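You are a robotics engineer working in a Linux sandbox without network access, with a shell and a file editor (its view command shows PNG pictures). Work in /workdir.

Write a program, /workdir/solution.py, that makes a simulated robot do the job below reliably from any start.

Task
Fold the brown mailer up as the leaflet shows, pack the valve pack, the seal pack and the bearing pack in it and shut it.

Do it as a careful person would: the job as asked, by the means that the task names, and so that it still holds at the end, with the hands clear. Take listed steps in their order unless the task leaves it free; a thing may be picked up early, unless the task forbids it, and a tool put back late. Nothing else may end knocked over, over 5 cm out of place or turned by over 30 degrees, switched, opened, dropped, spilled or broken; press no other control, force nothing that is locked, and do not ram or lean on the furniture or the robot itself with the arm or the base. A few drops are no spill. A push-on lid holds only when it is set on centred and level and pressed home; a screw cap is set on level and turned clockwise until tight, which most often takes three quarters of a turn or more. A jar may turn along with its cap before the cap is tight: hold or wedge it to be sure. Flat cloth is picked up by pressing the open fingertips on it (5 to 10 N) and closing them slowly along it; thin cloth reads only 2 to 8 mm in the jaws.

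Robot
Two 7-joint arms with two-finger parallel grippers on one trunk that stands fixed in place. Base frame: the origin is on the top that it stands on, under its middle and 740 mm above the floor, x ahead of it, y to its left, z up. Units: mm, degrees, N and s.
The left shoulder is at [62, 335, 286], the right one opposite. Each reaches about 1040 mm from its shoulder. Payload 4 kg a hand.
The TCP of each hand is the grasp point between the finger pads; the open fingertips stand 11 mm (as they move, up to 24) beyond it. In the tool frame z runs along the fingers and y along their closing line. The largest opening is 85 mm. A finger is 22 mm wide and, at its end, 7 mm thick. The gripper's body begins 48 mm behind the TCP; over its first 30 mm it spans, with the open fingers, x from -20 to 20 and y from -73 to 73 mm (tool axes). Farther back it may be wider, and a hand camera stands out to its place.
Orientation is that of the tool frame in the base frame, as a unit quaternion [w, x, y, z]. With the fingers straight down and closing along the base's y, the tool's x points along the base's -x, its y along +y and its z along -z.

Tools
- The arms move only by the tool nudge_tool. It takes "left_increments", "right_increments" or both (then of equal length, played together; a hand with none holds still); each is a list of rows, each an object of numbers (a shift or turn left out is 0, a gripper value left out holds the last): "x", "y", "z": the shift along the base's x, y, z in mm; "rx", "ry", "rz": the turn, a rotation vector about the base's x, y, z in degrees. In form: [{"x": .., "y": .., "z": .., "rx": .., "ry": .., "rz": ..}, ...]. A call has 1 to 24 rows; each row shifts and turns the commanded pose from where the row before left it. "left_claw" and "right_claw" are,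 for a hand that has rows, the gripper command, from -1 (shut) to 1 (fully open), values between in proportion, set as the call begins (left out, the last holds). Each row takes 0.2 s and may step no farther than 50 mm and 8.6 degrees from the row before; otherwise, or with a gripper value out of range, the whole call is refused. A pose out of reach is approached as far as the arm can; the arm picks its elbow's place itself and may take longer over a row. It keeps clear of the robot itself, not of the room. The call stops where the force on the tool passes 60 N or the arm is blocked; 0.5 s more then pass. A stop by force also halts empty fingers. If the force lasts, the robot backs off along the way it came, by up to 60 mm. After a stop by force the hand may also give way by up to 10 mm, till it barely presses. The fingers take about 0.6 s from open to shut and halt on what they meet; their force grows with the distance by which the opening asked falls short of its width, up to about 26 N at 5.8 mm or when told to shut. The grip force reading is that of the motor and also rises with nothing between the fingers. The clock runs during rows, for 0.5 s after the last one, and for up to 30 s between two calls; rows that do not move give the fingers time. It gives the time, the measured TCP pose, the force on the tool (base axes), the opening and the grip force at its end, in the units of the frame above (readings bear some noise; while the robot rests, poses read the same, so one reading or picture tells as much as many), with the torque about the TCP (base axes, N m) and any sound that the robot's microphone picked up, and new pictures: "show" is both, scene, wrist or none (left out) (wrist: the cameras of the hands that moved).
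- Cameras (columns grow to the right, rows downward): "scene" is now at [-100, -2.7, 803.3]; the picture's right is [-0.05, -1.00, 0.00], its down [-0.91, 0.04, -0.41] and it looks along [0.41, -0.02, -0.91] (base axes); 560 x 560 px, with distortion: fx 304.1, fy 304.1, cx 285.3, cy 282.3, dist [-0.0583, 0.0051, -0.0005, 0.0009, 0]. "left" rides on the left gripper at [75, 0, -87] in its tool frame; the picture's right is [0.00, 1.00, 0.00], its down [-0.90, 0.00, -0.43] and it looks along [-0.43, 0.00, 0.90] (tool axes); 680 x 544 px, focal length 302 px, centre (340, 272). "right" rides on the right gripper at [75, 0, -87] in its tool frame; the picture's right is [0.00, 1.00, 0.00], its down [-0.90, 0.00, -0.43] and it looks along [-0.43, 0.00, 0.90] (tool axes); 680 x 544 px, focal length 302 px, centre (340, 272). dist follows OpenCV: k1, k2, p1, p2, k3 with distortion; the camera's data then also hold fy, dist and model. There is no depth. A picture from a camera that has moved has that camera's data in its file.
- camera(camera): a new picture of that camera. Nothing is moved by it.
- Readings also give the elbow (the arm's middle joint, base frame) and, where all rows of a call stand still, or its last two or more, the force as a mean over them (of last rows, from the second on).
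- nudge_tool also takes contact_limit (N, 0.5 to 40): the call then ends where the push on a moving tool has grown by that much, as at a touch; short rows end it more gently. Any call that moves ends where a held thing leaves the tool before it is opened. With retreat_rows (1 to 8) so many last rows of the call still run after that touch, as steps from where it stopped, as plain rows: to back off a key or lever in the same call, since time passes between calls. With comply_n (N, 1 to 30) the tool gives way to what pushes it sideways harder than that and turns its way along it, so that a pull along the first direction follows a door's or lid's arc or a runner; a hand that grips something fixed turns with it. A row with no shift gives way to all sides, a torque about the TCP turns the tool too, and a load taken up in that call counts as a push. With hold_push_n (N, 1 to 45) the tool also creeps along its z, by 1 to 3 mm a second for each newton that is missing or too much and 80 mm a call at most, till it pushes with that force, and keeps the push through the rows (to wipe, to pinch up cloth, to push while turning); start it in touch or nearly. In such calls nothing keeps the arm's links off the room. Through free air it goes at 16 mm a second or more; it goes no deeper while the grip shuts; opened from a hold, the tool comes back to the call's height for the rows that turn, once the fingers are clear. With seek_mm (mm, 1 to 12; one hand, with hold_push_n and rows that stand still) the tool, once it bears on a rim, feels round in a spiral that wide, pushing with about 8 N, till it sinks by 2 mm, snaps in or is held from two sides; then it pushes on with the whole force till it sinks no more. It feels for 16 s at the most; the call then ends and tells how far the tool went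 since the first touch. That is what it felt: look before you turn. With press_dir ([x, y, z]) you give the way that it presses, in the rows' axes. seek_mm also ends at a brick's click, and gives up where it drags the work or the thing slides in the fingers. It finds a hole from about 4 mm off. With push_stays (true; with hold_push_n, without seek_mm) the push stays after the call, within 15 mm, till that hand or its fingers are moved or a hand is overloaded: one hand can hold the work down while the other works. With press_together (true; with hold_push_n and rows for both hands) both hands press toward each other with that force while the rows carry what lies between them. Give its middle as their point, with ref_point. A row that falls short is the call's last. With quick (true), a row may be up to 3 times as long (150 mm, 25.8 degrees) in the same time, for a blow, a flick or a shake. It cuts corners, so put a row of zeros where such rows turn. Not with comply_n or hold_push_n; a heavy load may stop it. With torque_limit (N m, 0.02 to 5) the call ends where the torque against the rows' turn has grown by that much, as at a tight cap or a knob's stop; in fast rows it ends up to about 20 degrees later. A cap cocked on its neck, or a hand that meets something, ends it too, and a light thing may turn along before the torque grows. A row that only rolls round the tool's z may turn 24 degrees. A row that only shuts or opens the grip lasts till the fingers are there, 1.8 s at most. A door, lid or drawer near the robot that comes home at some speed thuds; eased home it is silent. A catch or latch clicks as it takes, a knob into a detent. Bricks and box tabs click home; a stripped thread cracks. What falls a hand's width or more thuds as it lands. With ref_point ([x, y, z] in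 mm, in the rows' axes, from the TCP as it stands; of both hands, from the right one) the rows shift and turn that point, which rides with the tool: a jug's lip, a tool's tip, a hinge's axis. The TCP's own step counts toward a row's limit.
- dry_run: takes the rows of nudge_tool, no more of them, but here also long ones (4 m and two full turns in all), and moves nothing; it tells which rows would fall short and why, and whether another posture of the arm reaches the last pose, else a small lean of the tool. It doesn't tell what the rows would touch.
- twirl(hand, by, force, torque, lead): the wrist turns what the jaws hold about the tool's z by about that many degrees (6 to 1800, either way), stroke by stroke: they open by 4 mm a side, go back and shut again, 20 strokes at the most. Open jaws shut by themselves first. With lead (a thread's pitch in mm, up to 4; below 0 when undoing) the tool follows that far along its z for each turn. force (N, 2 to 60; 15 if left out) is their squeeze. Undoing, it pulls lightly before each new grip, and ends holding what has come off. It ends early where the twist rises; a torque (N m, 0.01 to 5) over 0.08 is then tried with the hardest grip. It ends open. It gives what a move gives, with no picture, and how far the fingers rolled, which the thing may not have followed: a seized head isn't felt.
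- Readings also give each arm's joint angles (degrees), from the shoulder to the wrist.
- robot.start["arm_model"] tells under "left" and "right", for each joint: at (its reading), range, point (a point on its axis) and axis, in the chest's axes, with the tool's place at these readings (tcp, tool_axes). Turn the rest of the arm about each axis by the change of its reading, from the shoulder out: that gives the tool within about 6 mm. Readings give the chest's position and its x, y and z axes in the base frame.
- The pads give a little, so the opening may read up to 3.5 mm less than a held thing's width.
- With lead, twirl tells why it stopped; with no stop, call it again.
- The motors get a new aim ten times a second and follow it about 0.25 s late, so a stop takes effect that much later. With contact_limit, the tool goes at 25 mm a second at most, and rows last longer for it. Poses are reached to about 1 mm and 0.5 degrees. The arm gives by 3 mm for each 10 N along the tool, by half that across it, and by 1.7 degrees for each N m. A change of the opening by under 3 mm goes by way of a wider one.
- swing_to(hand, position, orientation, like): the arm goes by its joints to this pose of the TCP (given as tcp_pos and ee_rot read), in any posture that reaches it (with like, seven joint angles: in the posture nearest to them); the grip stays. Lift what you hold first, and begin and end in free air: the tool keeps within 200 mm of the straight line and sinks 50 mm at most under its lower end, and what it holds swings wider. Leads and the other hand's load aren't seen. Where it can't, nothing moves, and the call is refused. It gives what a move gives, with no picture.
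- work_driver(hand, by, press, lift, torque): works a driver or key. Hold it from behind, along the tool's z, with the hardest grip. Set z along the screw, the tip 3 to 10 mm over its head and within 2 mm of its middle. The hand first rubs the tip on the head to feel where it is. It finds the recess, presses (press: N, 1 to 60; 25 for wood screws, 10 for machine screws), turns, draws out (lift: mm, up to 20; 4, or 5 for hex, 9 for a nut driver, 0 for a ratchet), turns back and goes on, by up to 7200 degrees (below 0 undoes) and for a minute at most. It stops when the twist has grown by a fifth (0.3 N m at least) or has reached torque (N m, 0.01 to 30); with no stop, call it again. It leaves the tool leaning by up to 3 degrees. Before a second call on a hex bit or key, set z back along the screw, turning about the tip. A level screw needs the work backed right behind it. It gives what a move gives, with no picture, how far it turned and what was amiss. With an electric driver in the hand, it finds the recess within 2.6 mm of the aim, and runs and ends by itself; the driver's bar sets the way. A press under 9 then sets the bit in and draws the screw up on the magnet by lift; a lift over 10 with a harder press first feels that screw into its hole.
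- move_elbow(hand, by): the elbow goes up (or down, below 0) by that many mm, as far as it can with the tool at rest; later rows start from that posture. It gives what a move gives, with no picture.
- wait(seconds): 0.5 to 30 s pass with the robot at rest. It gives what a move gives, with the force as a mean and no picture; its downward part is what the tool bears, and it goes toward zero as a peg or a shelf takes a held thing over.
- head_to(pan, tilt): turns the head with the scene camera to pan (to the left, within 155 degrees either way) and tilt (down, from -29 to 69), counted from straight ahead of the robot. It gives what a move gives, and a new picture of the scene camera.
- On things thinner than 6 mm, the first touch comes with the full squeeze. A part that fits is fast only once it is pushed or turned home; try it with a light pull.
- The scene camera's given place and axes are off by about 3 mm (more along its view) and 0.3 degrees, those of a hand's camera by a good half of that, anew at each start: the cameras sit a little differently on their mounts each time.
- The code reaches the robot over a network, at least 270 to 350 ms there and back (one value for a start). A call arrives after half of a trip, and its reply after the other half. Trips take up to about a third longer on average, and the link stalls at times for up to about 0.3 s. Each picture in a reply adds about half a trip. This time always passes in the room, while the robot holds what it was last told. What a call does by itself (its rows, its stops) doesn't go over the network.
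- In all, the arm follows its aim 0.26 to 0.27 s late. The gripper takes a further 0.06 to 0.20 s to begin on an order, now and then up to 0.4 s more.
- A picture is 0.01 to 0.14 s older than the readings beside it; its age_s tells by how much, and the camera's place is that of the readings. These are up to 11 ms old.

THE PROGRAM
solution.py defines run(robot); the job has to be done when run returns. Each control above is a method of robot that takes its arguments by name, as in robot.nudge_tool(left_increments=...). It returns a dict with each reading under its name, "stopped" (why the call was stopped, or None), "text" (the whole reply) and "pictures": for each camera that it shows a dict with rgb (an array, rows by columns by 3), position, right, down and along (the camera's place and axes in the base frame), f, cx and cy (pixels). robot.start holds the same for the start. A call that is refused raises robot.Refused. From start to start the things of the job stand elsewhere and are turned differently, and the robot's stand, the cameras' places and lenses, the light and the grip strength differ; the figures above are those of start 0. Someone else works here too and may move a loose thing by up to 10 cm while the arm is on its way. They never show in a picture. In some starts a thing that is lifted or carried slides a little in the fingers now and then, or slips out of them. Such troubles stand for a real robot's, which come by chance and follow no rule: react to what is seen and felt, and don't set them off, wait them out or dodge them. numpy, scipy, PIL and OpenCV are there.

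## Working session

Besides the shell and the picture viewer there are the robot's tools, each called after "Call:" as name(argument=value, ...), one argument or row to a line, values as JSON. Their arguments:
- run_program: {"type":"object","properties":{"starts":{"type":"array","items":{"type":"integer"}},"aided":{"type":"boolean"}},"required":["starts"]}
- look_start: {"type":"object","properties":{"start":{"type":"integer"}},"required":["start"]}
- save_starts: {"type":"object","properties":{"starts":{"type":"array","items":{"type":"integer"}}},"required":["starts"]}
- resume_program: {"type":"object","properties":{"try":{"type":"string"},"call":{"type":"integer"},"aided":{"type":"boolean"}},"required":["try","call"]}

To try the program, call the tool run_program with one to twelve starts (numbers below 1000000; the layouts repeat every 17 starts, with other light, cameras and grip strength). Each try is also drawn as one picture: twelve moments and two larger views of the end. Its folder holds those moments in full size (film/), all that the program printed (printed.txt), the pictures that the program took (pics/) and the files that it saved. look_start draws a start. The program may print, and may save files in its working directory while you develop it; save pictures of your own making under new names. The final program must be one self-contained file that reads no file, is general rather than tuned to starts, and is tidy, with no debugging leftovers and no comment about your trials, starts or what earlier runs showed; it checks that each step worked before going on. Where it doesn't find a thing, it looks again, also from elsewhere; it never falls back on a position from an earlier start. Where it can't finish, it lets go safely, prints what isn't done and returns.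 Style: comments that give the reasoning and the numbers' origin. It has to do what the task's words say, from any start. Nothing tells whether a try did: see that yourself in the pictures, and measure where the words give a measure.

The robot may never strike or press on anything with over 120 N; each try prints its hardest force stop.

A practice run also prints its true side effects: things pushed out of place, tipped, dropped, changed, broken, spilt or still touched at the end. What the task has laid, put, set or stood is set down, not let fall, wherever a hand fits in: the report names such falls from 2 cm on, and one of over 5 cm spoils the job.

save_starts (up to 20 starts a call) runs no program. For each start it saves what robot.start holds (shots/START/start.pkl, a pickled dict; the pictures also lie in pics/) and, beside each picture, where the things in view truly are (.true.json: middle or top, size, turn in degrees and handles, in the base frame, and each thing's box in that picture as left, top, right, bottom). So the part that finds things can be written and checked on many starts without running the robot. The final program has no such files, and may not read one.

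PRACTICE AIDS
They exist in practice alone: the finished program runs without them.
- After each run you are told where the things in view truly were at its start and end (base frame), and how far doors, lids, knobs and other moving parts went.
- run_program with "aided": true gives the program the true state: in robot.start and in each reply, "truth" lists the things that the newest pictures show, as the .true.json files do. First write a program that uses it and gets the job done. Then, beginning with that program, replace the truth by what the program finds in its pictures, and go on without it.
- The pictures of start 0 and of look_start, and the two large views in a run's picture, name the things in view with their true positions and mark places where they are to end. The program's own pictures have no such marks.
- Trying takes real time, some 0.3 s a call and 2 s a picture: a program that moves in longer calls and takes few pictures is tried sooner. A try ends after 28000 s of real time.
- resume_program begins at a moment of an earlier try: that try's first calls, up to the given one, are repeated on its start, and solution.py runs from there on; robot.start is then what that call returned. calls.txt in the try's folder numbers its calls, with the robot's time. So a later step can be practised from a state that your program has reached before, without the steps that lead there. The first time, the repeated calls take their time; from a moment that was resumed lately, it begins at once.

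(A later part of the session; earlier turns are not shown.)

```bash
cd /workdir; wc -l dev/*.py | tail -80
```

```text
    37 dev/base0.py
    65 dev/base1.py
   392 dev/core.py
   147 dev/dbg.py
    33 dev/e1.py
    23 dev/e2.py
    10 dev/e3.py
    20 dev/e4.py
    19 dev/grip.py
   520 dev/job.py
   305 dev/job_old.py
    42 dev/kin.py
    25 dev/lay.py
    15 dev/lib.py
    20 dev/lib2.py
     3 dev/mkreh.py
    74 dev/mock.py
     8 dev/p1.py
     9 dev/p2.py
    10 dev/p3.py
   241 dev/place.py
   510 dev/plans.py
     9 dev/q1.py
    14 dev/q10.py
    10 dev/q11.py
    14 dev/q12.py
    11 dev/q13.py
    15 dev/q14.py
    16 dev/q15.py
    13 dev/q2.py
    34 dev/q20.py
    11 dev/q21.py
    22 dev/q3.py
     9 dev/q4.py
     8 dev/q5.py
    23 dev/q6.py
     3 dev/q7.py
     8 dev/q8.py
     6 dev/q9.py
     2 dev/r1.py
    21 dev/rect.py
   363 dev/rig.py
    35 dev/rl.py
   145 dev/scene.py
   141 dev/scene_050.py
   450 dev/see.py
   446 dev/see_050.py
     2 dev/sub.py
    19 dev/t1.py
     9 dev/t2.py
    16 dev/t3.py
    14 dev/t4.py
    12 dev/t5.py
    12 dev/t6.py
    10 dev/t7.py
    20 dev/top.py
    19 dev/v1.py
    13 dev/v2.py
    13 dev/v3.py
    14 dev/v4.py
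  4530 total
```

```bash
cd /workdir; cat dev/job.py
```

```text
# ----------------------------------------------------------------- the job

def split(items, *lengths):
    cuts = np.cumsum(lengths).tolist()
    return [items[a:b] for a, b in zip((0, *cuts), (*cuts, None))]


def bent_apart(one, other, panels):
    """How far these panels' corners lie from where they are in the other state, in the mailer frame."""
    return max((np.linalg.norm(one.on(name, PANEL_POINTS[name]) - other.on(name, PANEL_POINTS[name]), axis=1).max()
                for name in panels), default=0)


# The front wall can be gripped from 40 degrees on; the back wall counts as raised from 55.
RAISED = {"front": 40, "back": 55}


class Job:
    def __init__(self, robot):
        self.rig = Rig(robot)
        self.scene = Scene(self.rig)
        self.chooser = self.hold = self.taken = self.before = self.set_at = None
        self.clicks = 0

    # -- what all steps share

    def holds_so(self, hand, hold):
        """Whether the hand is holding just so already. An overload ends its press."""
        return (hand in self.rig.pressing and self.rig.force(hand)[2] > hold.newtons / 2
                and max(gap(self.hold.poses[-1], hold.poses[-1])) < 0.5)

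    def approach(self, step):
        """Bring one hand to the start of the best plan that it can get to, and the other over the place to hold."""
        rig, box = self.rig, self.scene.box
        for way in self.chooser.pairings(step, box, self.holds_so)[:8]:
            helper = OTHER[way.hand]
            goals = {way.hand: box.place(way.plan.poses[0])}
            if not self.holds_so(helper, way.hold):
                goals[helper] = box.place(way.hold.poses[0])
            self.let_go(goals)
            if rig.go(goals, self.scene.cloud(), {way.hand: way.plan.opening, helper: way.hold.opening}):
                return way
        raise Slip("the arms find no way to work together")

    def hold_down(self, hand, hold):
        rig, box = self.rig, self.scene.box
        for pose, jaws in zip(hold.poses[1:], hold.jaws[1:]):
            rig.stroke(hand, [box.place(pose)], jaws, step=15)
        if hold.opening and not hold.jaws[-1]:
            self.check_card(hand)
        rig.press(hand, hold.newtons)
        self.hold = hold
        self.scene.expect(hold.folds)

    def begin(self, make, *part):
        """Get ready for a step; gives the working hand, its plan and its path.

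        The step is planned anew if a look from close by shows the mailer to lie otherwise."""
        scene = self.scene
        for _ in range(3):
            planned = scene.box
            step = make(planned, *part)
            way = self.approach(step)
            off = apart(planned, scene.look())
            if off > 40:
                raise Slip("the mailer lies elsewhere")
            if off < 12 and bent_apart(planned, scene.box, step.folds) < 6:
                break
        if OTHER[way.hand] not in self.rig.pressing:
            self.hold_down(OTHER[way.hand], way.hold)
            scene.look()
        self.before = scene.box
        scene.expect(step.folds)
        return way.hand, way.plan, [scene.box.place(pose) for pose in way.plan.poses]

    def check_card(self, hand):
        """Card reads about 3 mm in the jaws."""
        self.rig.gripping.add(hand)
        if not 1 < self.rig.width(hand) < 6:
            raise Slip("the fingers missed the card")

    def take(self, hand, pose):
        self.rig.stroke(hand, [pose], step=25)
        self.rig.move(hand, [pose], 0)
        self.check_card(hand)

    def let_go(self, hands=HANDS):
        rig = self.rig
        for hand in rig.gripping & set(hands):
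            rig.gripping.discard(hand)
            at = rig.pose(hand)
            rig.move(hand, [at] * 2 + [drawn(at, 45)], GRIP_JAWS + 8)

    def attempt(self, action, *part):
        """Do an action, as far as it goes, and look what came of it."""
        with contextlib.suppress(Slip):
            action(*part)
            return self.scene.look()
        self.let_go()
        return self.scene.look()

    def insist(self, panel, aim, least, action, *part):
        """Repeat an action till the panel rests at the aim; in the end the least will do."""
        for _ in range(4):
            if self.attempt(action, *part).folds[panel] >= aim:
                return
        if self.scene.box.folds[panel] < least:
            raise Trouble("a panel does not stay folded")

    # -- front and back walls

    def raise_long_walls(self):
        scene = self.scene
        scene.survey()
        self.chooser = Chooser(self.rig, scene.room)
        work, tip = self.chooser.places(scene.box)
        self.clear_way(work, tip)
        for _ in range(14):
            box = scene.box
            tipped = box.folds["back"] > RAISED["back"]
            if tipped and apart(box, work) < 20:
                return self.insist("front", 72, 62, self.overfold)
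            if box.folds["front"] > RAISED["front"]:
                self.attempt(self.haul, None if tipped else tip, work)
            elif tipped or box.folds["front"] or self.chooser.direct_way(box, tip):
                self.attempt(self.prise, "front")
            else:
                self.attempt(self.swing, tip)
        raise Trouble("the long walls do not come up")

    def swing(self, goal):
        found = self.chooser.swing(self.scene.box, goal)
        if not found:
            raise Trouble("there is no room to work on the mailer")
        pivot, angle, _ = found
        hand, _, path = self.begin(swinging, pivot, angle)
        self.scene.box = swung(self.scene.box, pivot, angle)
        self.rig.stroke(hand, path[1:], step=15)

    def prise(self, panel):
        """The finger comes down lightly on the table, and is pushed on against the edge till it has its bite."""
        rig = self.rig
        hand, plan, (_, low, *path) = self.begin(prising_up, panel)
        push, deeper = self.scene.box.axes @ plan.push, 0
        rig.brace(OTHER[hand], self.hold.newtons, 0.45 * BITE_N * push)
        rig.stroke(hand, [low], rest=1)
        bearing, height = rig.force(hand)[2], min(rig.point(hand, END + corner)[2] for corner in FINGERTIP)
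        lift = (bearing - 2.5) / 3 if bearing > 1.5 else -np.clip(height + 0.5, 0.5, 2.5)
        *arc, off = [shifted(pose, lift * W) for pose in path]
        for _ in range(4):
            rig.stroke(hand, [shifted(arc[0], deeper * push)], step=6, rest=2)
            # Friction on the table is no part of the bite.
            missing = BITE_N + rig.force(hand) @ push + 0.5 * max(rig.force(hand)[2], 0)
            if abs(missing) < 3.5 or self.before.folds[panel] >= 6:
                break
            deeper += np.clip(missing / 1.5, -3, 5)
        else:
            if missing > BITE_N / 2:
                rig.move(hand, [shifted(low, 15 * W)])
                raise Slip("no edge was felt")
        rig.stroke(hand, [shifted(pose, deeper * max(cos(angle), 0) * push) for pose, angle in zip(arc, PRISED)])
        rig.stroke(hand, [off])

    def haul(self, tip, work):
        """With the front wall in hand: to the tipping place, the floor tipped, on to the work place; as far as one grip serves."""
        rig, scene, chooser = self.rig, self.scene, self.chooser
        planned = scene.box
        for tow in chooser.hauls(planned, tip, work):
            hand, poses = tow.grip.hand, tow.grip.plan.poses
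            if rig.go({hand: planned.place(poses[0]), OTHER[hand]: tow.aside}, scene.cloud(), {hand: CARRY_JAWS}):
                break
        else:
            raise Trouble("no arm can move the mailer")
        if apart(planned, scene.look()) > 12:
            return
        scene.expect({"front": CARRIED})
        self.take(hand, scene.box.place(poses[1]))
        # The wall's edge sticks on a pad as the jaws draw it upright, so the grip ends up to 6 mm short.
        short = np.clip(rig.pose(hand)[0][2] - poses[1][0][2], 0, 8) * W @ poses[1][1]
        poses = [shifted(pose, pose[1] @ short) for pose in poses]
        tow = tow._replace(grip=tow.grip._replace(plan=tow.grip.plan._replace(poses=poses)))
        try:
            self.drag(tow)
            if tow.grip.hold:
                self.tip_floor(tow.grip)
                tow = chooser.tow(scene.box, work, [tow.grip], AT_A_PINCH)
                if tow and rig.go({OTHER[hand]: tow.aside}, scene.cloud()):
                    self.drag(tow)
        finally:
            scene.expect({"front": 58})
        _, bending, easing, _ = split(self.in_hand(hand, poses), 2, 4, 3)
        rig.stroke(hand, bending, rest=8)
        rig.stroke(hand, easing)
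        self.let_go()

    def in_hand(self, hand, poses):
        """The path of a grip on the front wall, shifted to where the hand has it now."""
        path = [self.scene.box.place(pose) for pose in poses]
        return [shifted(pose, (self.rig.aim[hand][0] - path[1][0]) * (1, 1, 0)) for pose in path]

    def drag(self, tow):
        """The wall is lifted by 1 mm on the way, which eases the friction."""
        path = [state.place(tow.grip.plan.poses[1]) for state in tow.way]
        self.scene.box = self.scene.box.moved(tow.way[-1].x, tow.way[-1].y, tow.way[-1].yaw)
        self.rig.stroke(tow.grip.hand, [shifted(pose, W) for pose in path[1:]] + path[-1:], step=25)

    def tip_floor(self, grip):
        """The other hand holds the back wall flat till the floor stands upright.

        From there the floor itself pins the crease to the table, as a strut
        with 14 N, and can go on to 141 degrees."""
        rig, scene, hand, helper = self.rig, self.scene, grip.hand, OTHER[grip.hand]
        if not rig.go({helper: scene.look().place(grip.hold.poses[0])}, scene.cloud(), {helper: 0}):
            raise Slip("the other hand cannot get to the lid")
        box = scene.look()
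        self.hold_down(helper, grip.hold)
        _, up, over, back = split(self.in_hand(hand, grip.plan.poses), 2 + len(LEFT_OFF), len(TIP_UP), len(TIP_OVER))
        scene.expect(self.chooser.tipping.folds)
        rig.stroke(hand, up + [shifted(up[-1], -3.5 * W)], rest=2)
        sink = 3.5 + np.clip((14 - rig.force(hand)[2]) / 3.3, -2, 3)
        rig.stroke(hand, [shifted(up[-1], -sink * W)])
        upright = tipping_states(box)[len(TIP_UP) - 1]
        if not any(rig.go({helper: aside}, upright.to_base(upright.points())) for aside in self.chooser.waits(box, grip)):
            rig.stroke(hand, up[::-1] + back[-1:])
            raise Slip("the other hand cannot leave the lid")
        rig.stroke(hand, [shifted(pose, -sink * share * W) for pose, share in zip(over, (1, 0.8, 0.5, 0, 0, 0))])
        rig.wait(CREEP)
        rig.stroke(hand, back)
        scene.expect({"front": CARRIED}, LOCKED * 2)
        scene.look()

    def overfold(self):
        hand, _, path = self.begin(overfolding)
        self.rig.stroke(hand, path[1:-4], rest=12)
        self.rig.stroke(hand, path[-4:])

    # -- ears and side walls

    def fold_ears(self):
        for ear in EARS:
            self.insist(ear, 70, 58, self.fold_ear, ear)

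    def fold_ear(self, ear):
        # It may have been bent back against something as its wall rose.
        self.scene.doubts[ear] = MOVED
        hand, _, path = self.begin(ear_folding, ear)
        self.rig.stroke(hand, path[1:-3], rest=3)
        self.rig.stroke(hand, path[-3:])

    def raise_outer_walls(self):
        for s in (1, -1):
            self.raise_outer_wall(s)

    def raise_outer_wall(self, s):
        """The outer wall is lifted by the inner one, which can be gripped once it stands at 40 degrees to the table."""
        for _ in range(6):
            if sum(self.scene.box.folds[name, s] for name in ("outer", "top", "inner")) < 40:
                self.attempt(self.prise, ("inner", s))
            elif self.attempt(self.bend, outer_lifting, s).folds["outer", s] >= 38:
                return
        if self.scene.box.folds["outer", s] < 28:
            raise Trouble("an outer wall does not stay up")

    def bend(self, make, *part):
        """Grip an end panel, take it round, wait a moment and ease it back."""
        hand, _, path = self.begin(make, *part)
        self.take(hand, path[1])
        self.rig.stroke(hand, path[2:-3], rest=3)
        self.rig.stroke(hand, path[-3:])
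        self.let_go([hand])

    def roll_inner_walls(self):
        """Each of a wall's two tabs clicks home. Failing the clicks, a wall that stays upright by itself is locked too."""
        for s in (1, -1):
            self.clicks = 0
            for _ in range(4):
                self.attempt(self.roll, s)
                if self.clicks >= 2:
                    break
            else:
                if self.scene.box.folds["outer", s] < 82:
                    raise Trouble("an inner wall does not stay in its slots")
                self.expect_locked(s)

    def expect_locked(self, s):
        self.scene.expect(UPRIGHT | {ear: min(self.scene.box.folds[ear], 100) for ear in EARS}, 3)
        self.scene.expect(side_folds(s, 90, 180) | {ear: 90 for ear in EARS if ear[1] == s}, LOCKED)

    def roll(self, s):
        rig, scene = self.rig, self.scene
        free = scene.box
        hand, _, path = self.begin(rolling, s)
        helper, scene.box = OTHER[hand], self.before
        if min(scene.box.folds[name] for name in UPRIGHT) < 80:
            self.let_walls_out(helper, free)
            raise Slip("the long walls were not drawn upright")
        _, bending, closing, (*pinching, pinch) = split(path, 1, 6, 5)
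        try:
            rig.stroke(hand, bending, step=20)
            rig.stroke(hand, closing)
            for pose, jaws in zip(pinching, ROLL_JAWS[1:]):
                rig.stroke(hand, [pose] * 2, jaws)
            if not free.rolled():
                # From 91 degrees on, the long walls' corners would catch the side wall's top: they are let out by 5.
                rig.move(helper, [shifted(rig.pose(helper), 2 * W)] * 2, rig.width(helper) + 9)
            for _ in range(3):
                if self.press_home(hand, pinch):
                    break
                rig.move(hand, [shifted(pinch, 2 * W)] * 2, ROLL_JAWS[2])
                if not free.rolled():
                    rig.move(helper, [shifted(rig.pose(helper), 4 * W)] * 2, rig.width(helper) + 6)
        finally:
            at = rig.pose(hand)
            rig.move(hand, [shifted(at, 4 * W)] * 2 + [shifted(at, 80 * W - 12 * free.axes[:, 1])], 25 if self.clicks >= 2 else 50)
            if self.clicks >= 2:
                self.expect_locked(s)
            else:
                scene.expect(side_folds(s, 55, 100))
                self.let_walls_out(helper, free)

    def let_walls_out(self, hand, free):
        """The hand on the ears goes back the way it came, so that it drags none of them along."""
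        if not free.rolled():
            for pose, jaws in list(zip(self.hold.poses, self.hold.jaws))[-2::-1]:
                self.rig.move(hand, [shifted(self.scene.box.place(pose), 3 * W)], jaws, step=15)
            self.scene.expect({name: free.folds[name] for name in self.hold.folds})

    def press_home(self, hand, pinch):
        """Only a full pinch brings the tabs over their slots, but it also jams them: the jaws ease while the palm presses."""
        rig = self.rig
        rig.stroke(hand, [pinch] * 2, 0)
        if not 7 < rig.width(hand) < 14 or rig.force(hand)[2] > 28:
            raise Slip("the jaws did not close on the three layers of card")
        for jaws in (0, 6, 9.5):
            rig.move(hand, [rig.aim[hand]], jaws, rest=6, hold_push_n=45, press_dir=[0, 0, -1])
            self.clicks += rig.reply["text"].count("click")
            if self.clicks >= 2:
                return True
        return False

    # -- packs

    def clear_way(self, work, tip):
        """Set packs aside that the card would sweep along, or that lie where the hands will work."""
        scene = self.scene
        box = scene.box
        way = self.chooser.direct_way(box, tip) or (self.chooser.swing(box, tip) or [[]])[-1]
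        self.taken = swept_by([box, *way, *towed(tip, work)], 12) | swept_by([work.folded({"back": 90})], 40)
        for name, pack in list(scene.packs.items()):
            if read(self.taken, pack.points()).any():
                with contextlib.suppress(Trouble):
                    self.carry(name, self.spare_places)
                if name not in scene.packs:
                    scene.search(name)
        scene.look()

    def spare_places(self, name):
        others = [cv2.convexHull(pack.corners(15)[:, :2].astype(np.float32))[:, 0] for n, pack in self.scene.packs.items() if n != name]
        return self.chooser.spare_places(self.scene.packs[name], self.taken | painted(others))

    def berths(self, name):
        return [berth(self.scene.box, name, self.scene.packs[name].size[1])]

    def pack_all(self):
        for name in BERTHS:
            self.pack(name)

    def pack(self, name):
        """A pack that no arm can both grip and set in its berth is first moved to where it can be gripped upright."""
        scene = self.scene
        for _ in range(7):
            if name not in scene.packs and not scene.search(name):
                raise Trouble(f"the {name} is not in sight")
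            if stowed(scene.packs[name], scene.box):
                del scene.packs[name]
                return
            direct = self.chooser.carries(scene.packs[name], self.berths(name), scene.box)
            with contextlib.suppress(Slip):
                self.carry(name, self.berths if direct else self.spare_places)
        raise Trouble(f"the {name} could not be brought into the box")

    def reach_over(self, name, targets):
        """Hover over a pack and see it from there; gives the hand, its grasp and the target."""
        rig, scene = self.rig, self.scene
        for _ in range(4):
            pack = scene.packs[name]
            for hand, grasp, target in self.chooser.carries(pack, targets(name), scene.box)[:8]:
                over, above = (shifted(within(pose, grasp.poses[0]), HOVER * W) for pose in (pack.pose(), target))
                aside = rig.parked(OTHER[hand], rig.survey(hand, stack([over, above]), grasp.opening)[1])
                if (aside and rig.can_carry(hand, over, above, aside, scene.cloud(without=name))
                        and rig.go({hand: over, OTHER[hand]: aside}, scene.cloud(), {hand: grasp.opening})):
                    break
            else:
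                raise Trouble(f"no arm can move the {name}")
            seen = scene.search(name, pack)
            if not seen:
                break
            # A pack looks the same from both ends.
            spin = wrap(2 * (seen.yaw - pack.yaw)) / 2
            scene.packs[name] = seen._replace(yaw=pack.yaw + spin)
            if seen.size == pack.size and abs(spin) < 15 and np.linalg.norm(within(seen.pose(), grasp.poses[0])[0] - rig.pose(hand)[0] + HOVER * W) < 25:
                return hand, grasp, target
        raise Slip(f"the {name} was lost from sight")

    def carry(self, name, targets):
        rig, scene = self.rig, self.scene
        hand, grasp, target = self.reach_over(name, targets)
        pack = scene.packs.pop(name)
        take = within(pack.pose(), grasp.poses[0])

        def check():
            if abs(rig.width(hand) - grasp.jaws[0]) > 8:
                raise Slip(f"the {name} is not in the hand")

        try:
            rig.stroke(hand, [shifted(take, 28 * W)], step=30)
            rig.stroke(hand, [take], step=5, contact_limit=6)
            rig.move(hand, [take] * 2, 0)
            rig.gripping.add(hand)
            rig.laden.add(hand)
            check()
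            rig.stroke(hand, [shifted(take, HOVER * W)], step=30)
            check()
            if not rig.go({hand: shifted(within(target, grasp.poses[0]), HOVER * W)}, scene.cloud()):
                target = pack.pose()
            elif targets == self.berths:
                berth_in_box = scene.box.local(target)
                target = scene.look().place(berth_in_box)
            down = within(target, grasp.poses[0])
            rig.stroke(hand, [shifted(down, 68 * W)])
            check()
        finally:
            self.set_down(hand, grasp.jaws[0])
        # Where it was set down as planned, it need not be looked for.
        if self.set_at is not None and abs(self.set_at - down[0][2]) < 22:
            (x, y, _), axes = target
            scene.packs[name] = pack._replace(x=x, y=y, yaw=np.degrees(np.arctan2(axes[1, 0], axes[0, 0])))

    def set_down(self, hand, width):
        """Lower what the hand holds till it bears on something, open a little and rise."""
        rig = self.rig
        self.set_at = None
        if hand in rig.laden and rig.width(hand) > 12:
            rig.move(hand, [shifted(rig.aim[hand], -(rig.point(hand, reach(width) * W)[2] - 2) * W)], step=5, contact_limit=3)
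            self.set_at = rig.pose(hand)[0][2] if rig.width(hand) > 12 else None
        rig.gripping.discard(hand)
        rig.laden.discard(hand)
        at = rig.pose(hand)
        rig.move(hand, [at] * 2 + [shifted(drawn(at, 25), 60 * W)], width + 10)

    # -- the lid

    def fold_flaps(self):
        for s in (1, -1):
            self.insist(("wing", s), 81, 72, self.fold_wing, s)
        self.insist("tuck", 45, 35, self.bend, tuck_folding)

    def fold_wing(self, s):
        """The finger goes on till the crease resists, and waits there while the card creeps."""
        rig = self.rig
        hand, _, path = self.begin(wing_folding, s)
        rig.stroke(hand, path[1:-3])
        rig.move(hand, [shifted(path[-4], -10 * self.before.axes @ self.before.panel("lid")[0][:, 2])], step=2, contact_limit=3.5)
        rig.wait(CREEP)
        rig.stroke(hand, path[-3:])

    def shut_lid(self):
        """With its tuck flap outside the front wall the lid springs back to 60 degrees or less, so one that stays lower has it inside."""
        for _ in range(8):
            down = lid_down(self.scene.box)
            if down > 85:
                return
            if down < 30:
                self.attempt(self.push_lid)
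            elif down < 68:
                self.attempt(self.shut)
            else:
                self.attempt(self.push_lid, 94, 91)
        raise Trouble("the lid does not stay shut")

    def push_lid(self, *angles):
        hand, _, path = self.begin(lid_lowering, *angles)
        stopped = self.rig.move(hand, path[1:-2], step=15, rest=10, contact_limit=12)
        self.rig.stroke(hand, [shifted(self.rig.pose(hand), 20 * W)] if stopped else path[-2:])

    def shut(self):
        rig = self.rig
        hand, _, path = self.begin(shutting)
        bending, entering, closing = split(path, 8, 2)
        try:
            rig.stroke(hand, bending, step=15)
            rig.stroke(hand, entering, contact_limit=8)
            rig.stroke(hand, closing, step=15, rest=5)
        finally:
            rig.move(hand, [shifted(rig.pose(hand), 60 * W)], step=12)

    def finish(self):
        self.let_go()
        if self.scene.box:
            with contextlib.suppress(Slip):
                self.scene.park()


STAGES = [("raise the front and back walls", Job.raise_long_walls), ("fold the ears in", Job.fold_ears),
          ("raise the outer walls", Job.raise_outer_walls), ("roll the inner walls into their slots", Job.roll_inner_walls),
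          ("pack the three packs", Job.pack_all), ("fold the lid's wings and tuck flap", Job.fold_flaps),
          ("shut the lid", Job.shut_lid)]


def run(robot):
    job = Job(robot)
    for k, (_, stage) in enumerate(STAGES):
        try:
            stage(job)
        except (Trouble, robot.Refused) as why:
            print(f"Stopped: {why}. Not done: " + "; ".join(name for name, _ in STAGES[k:]) + ".")
            break
    job.finish()
```

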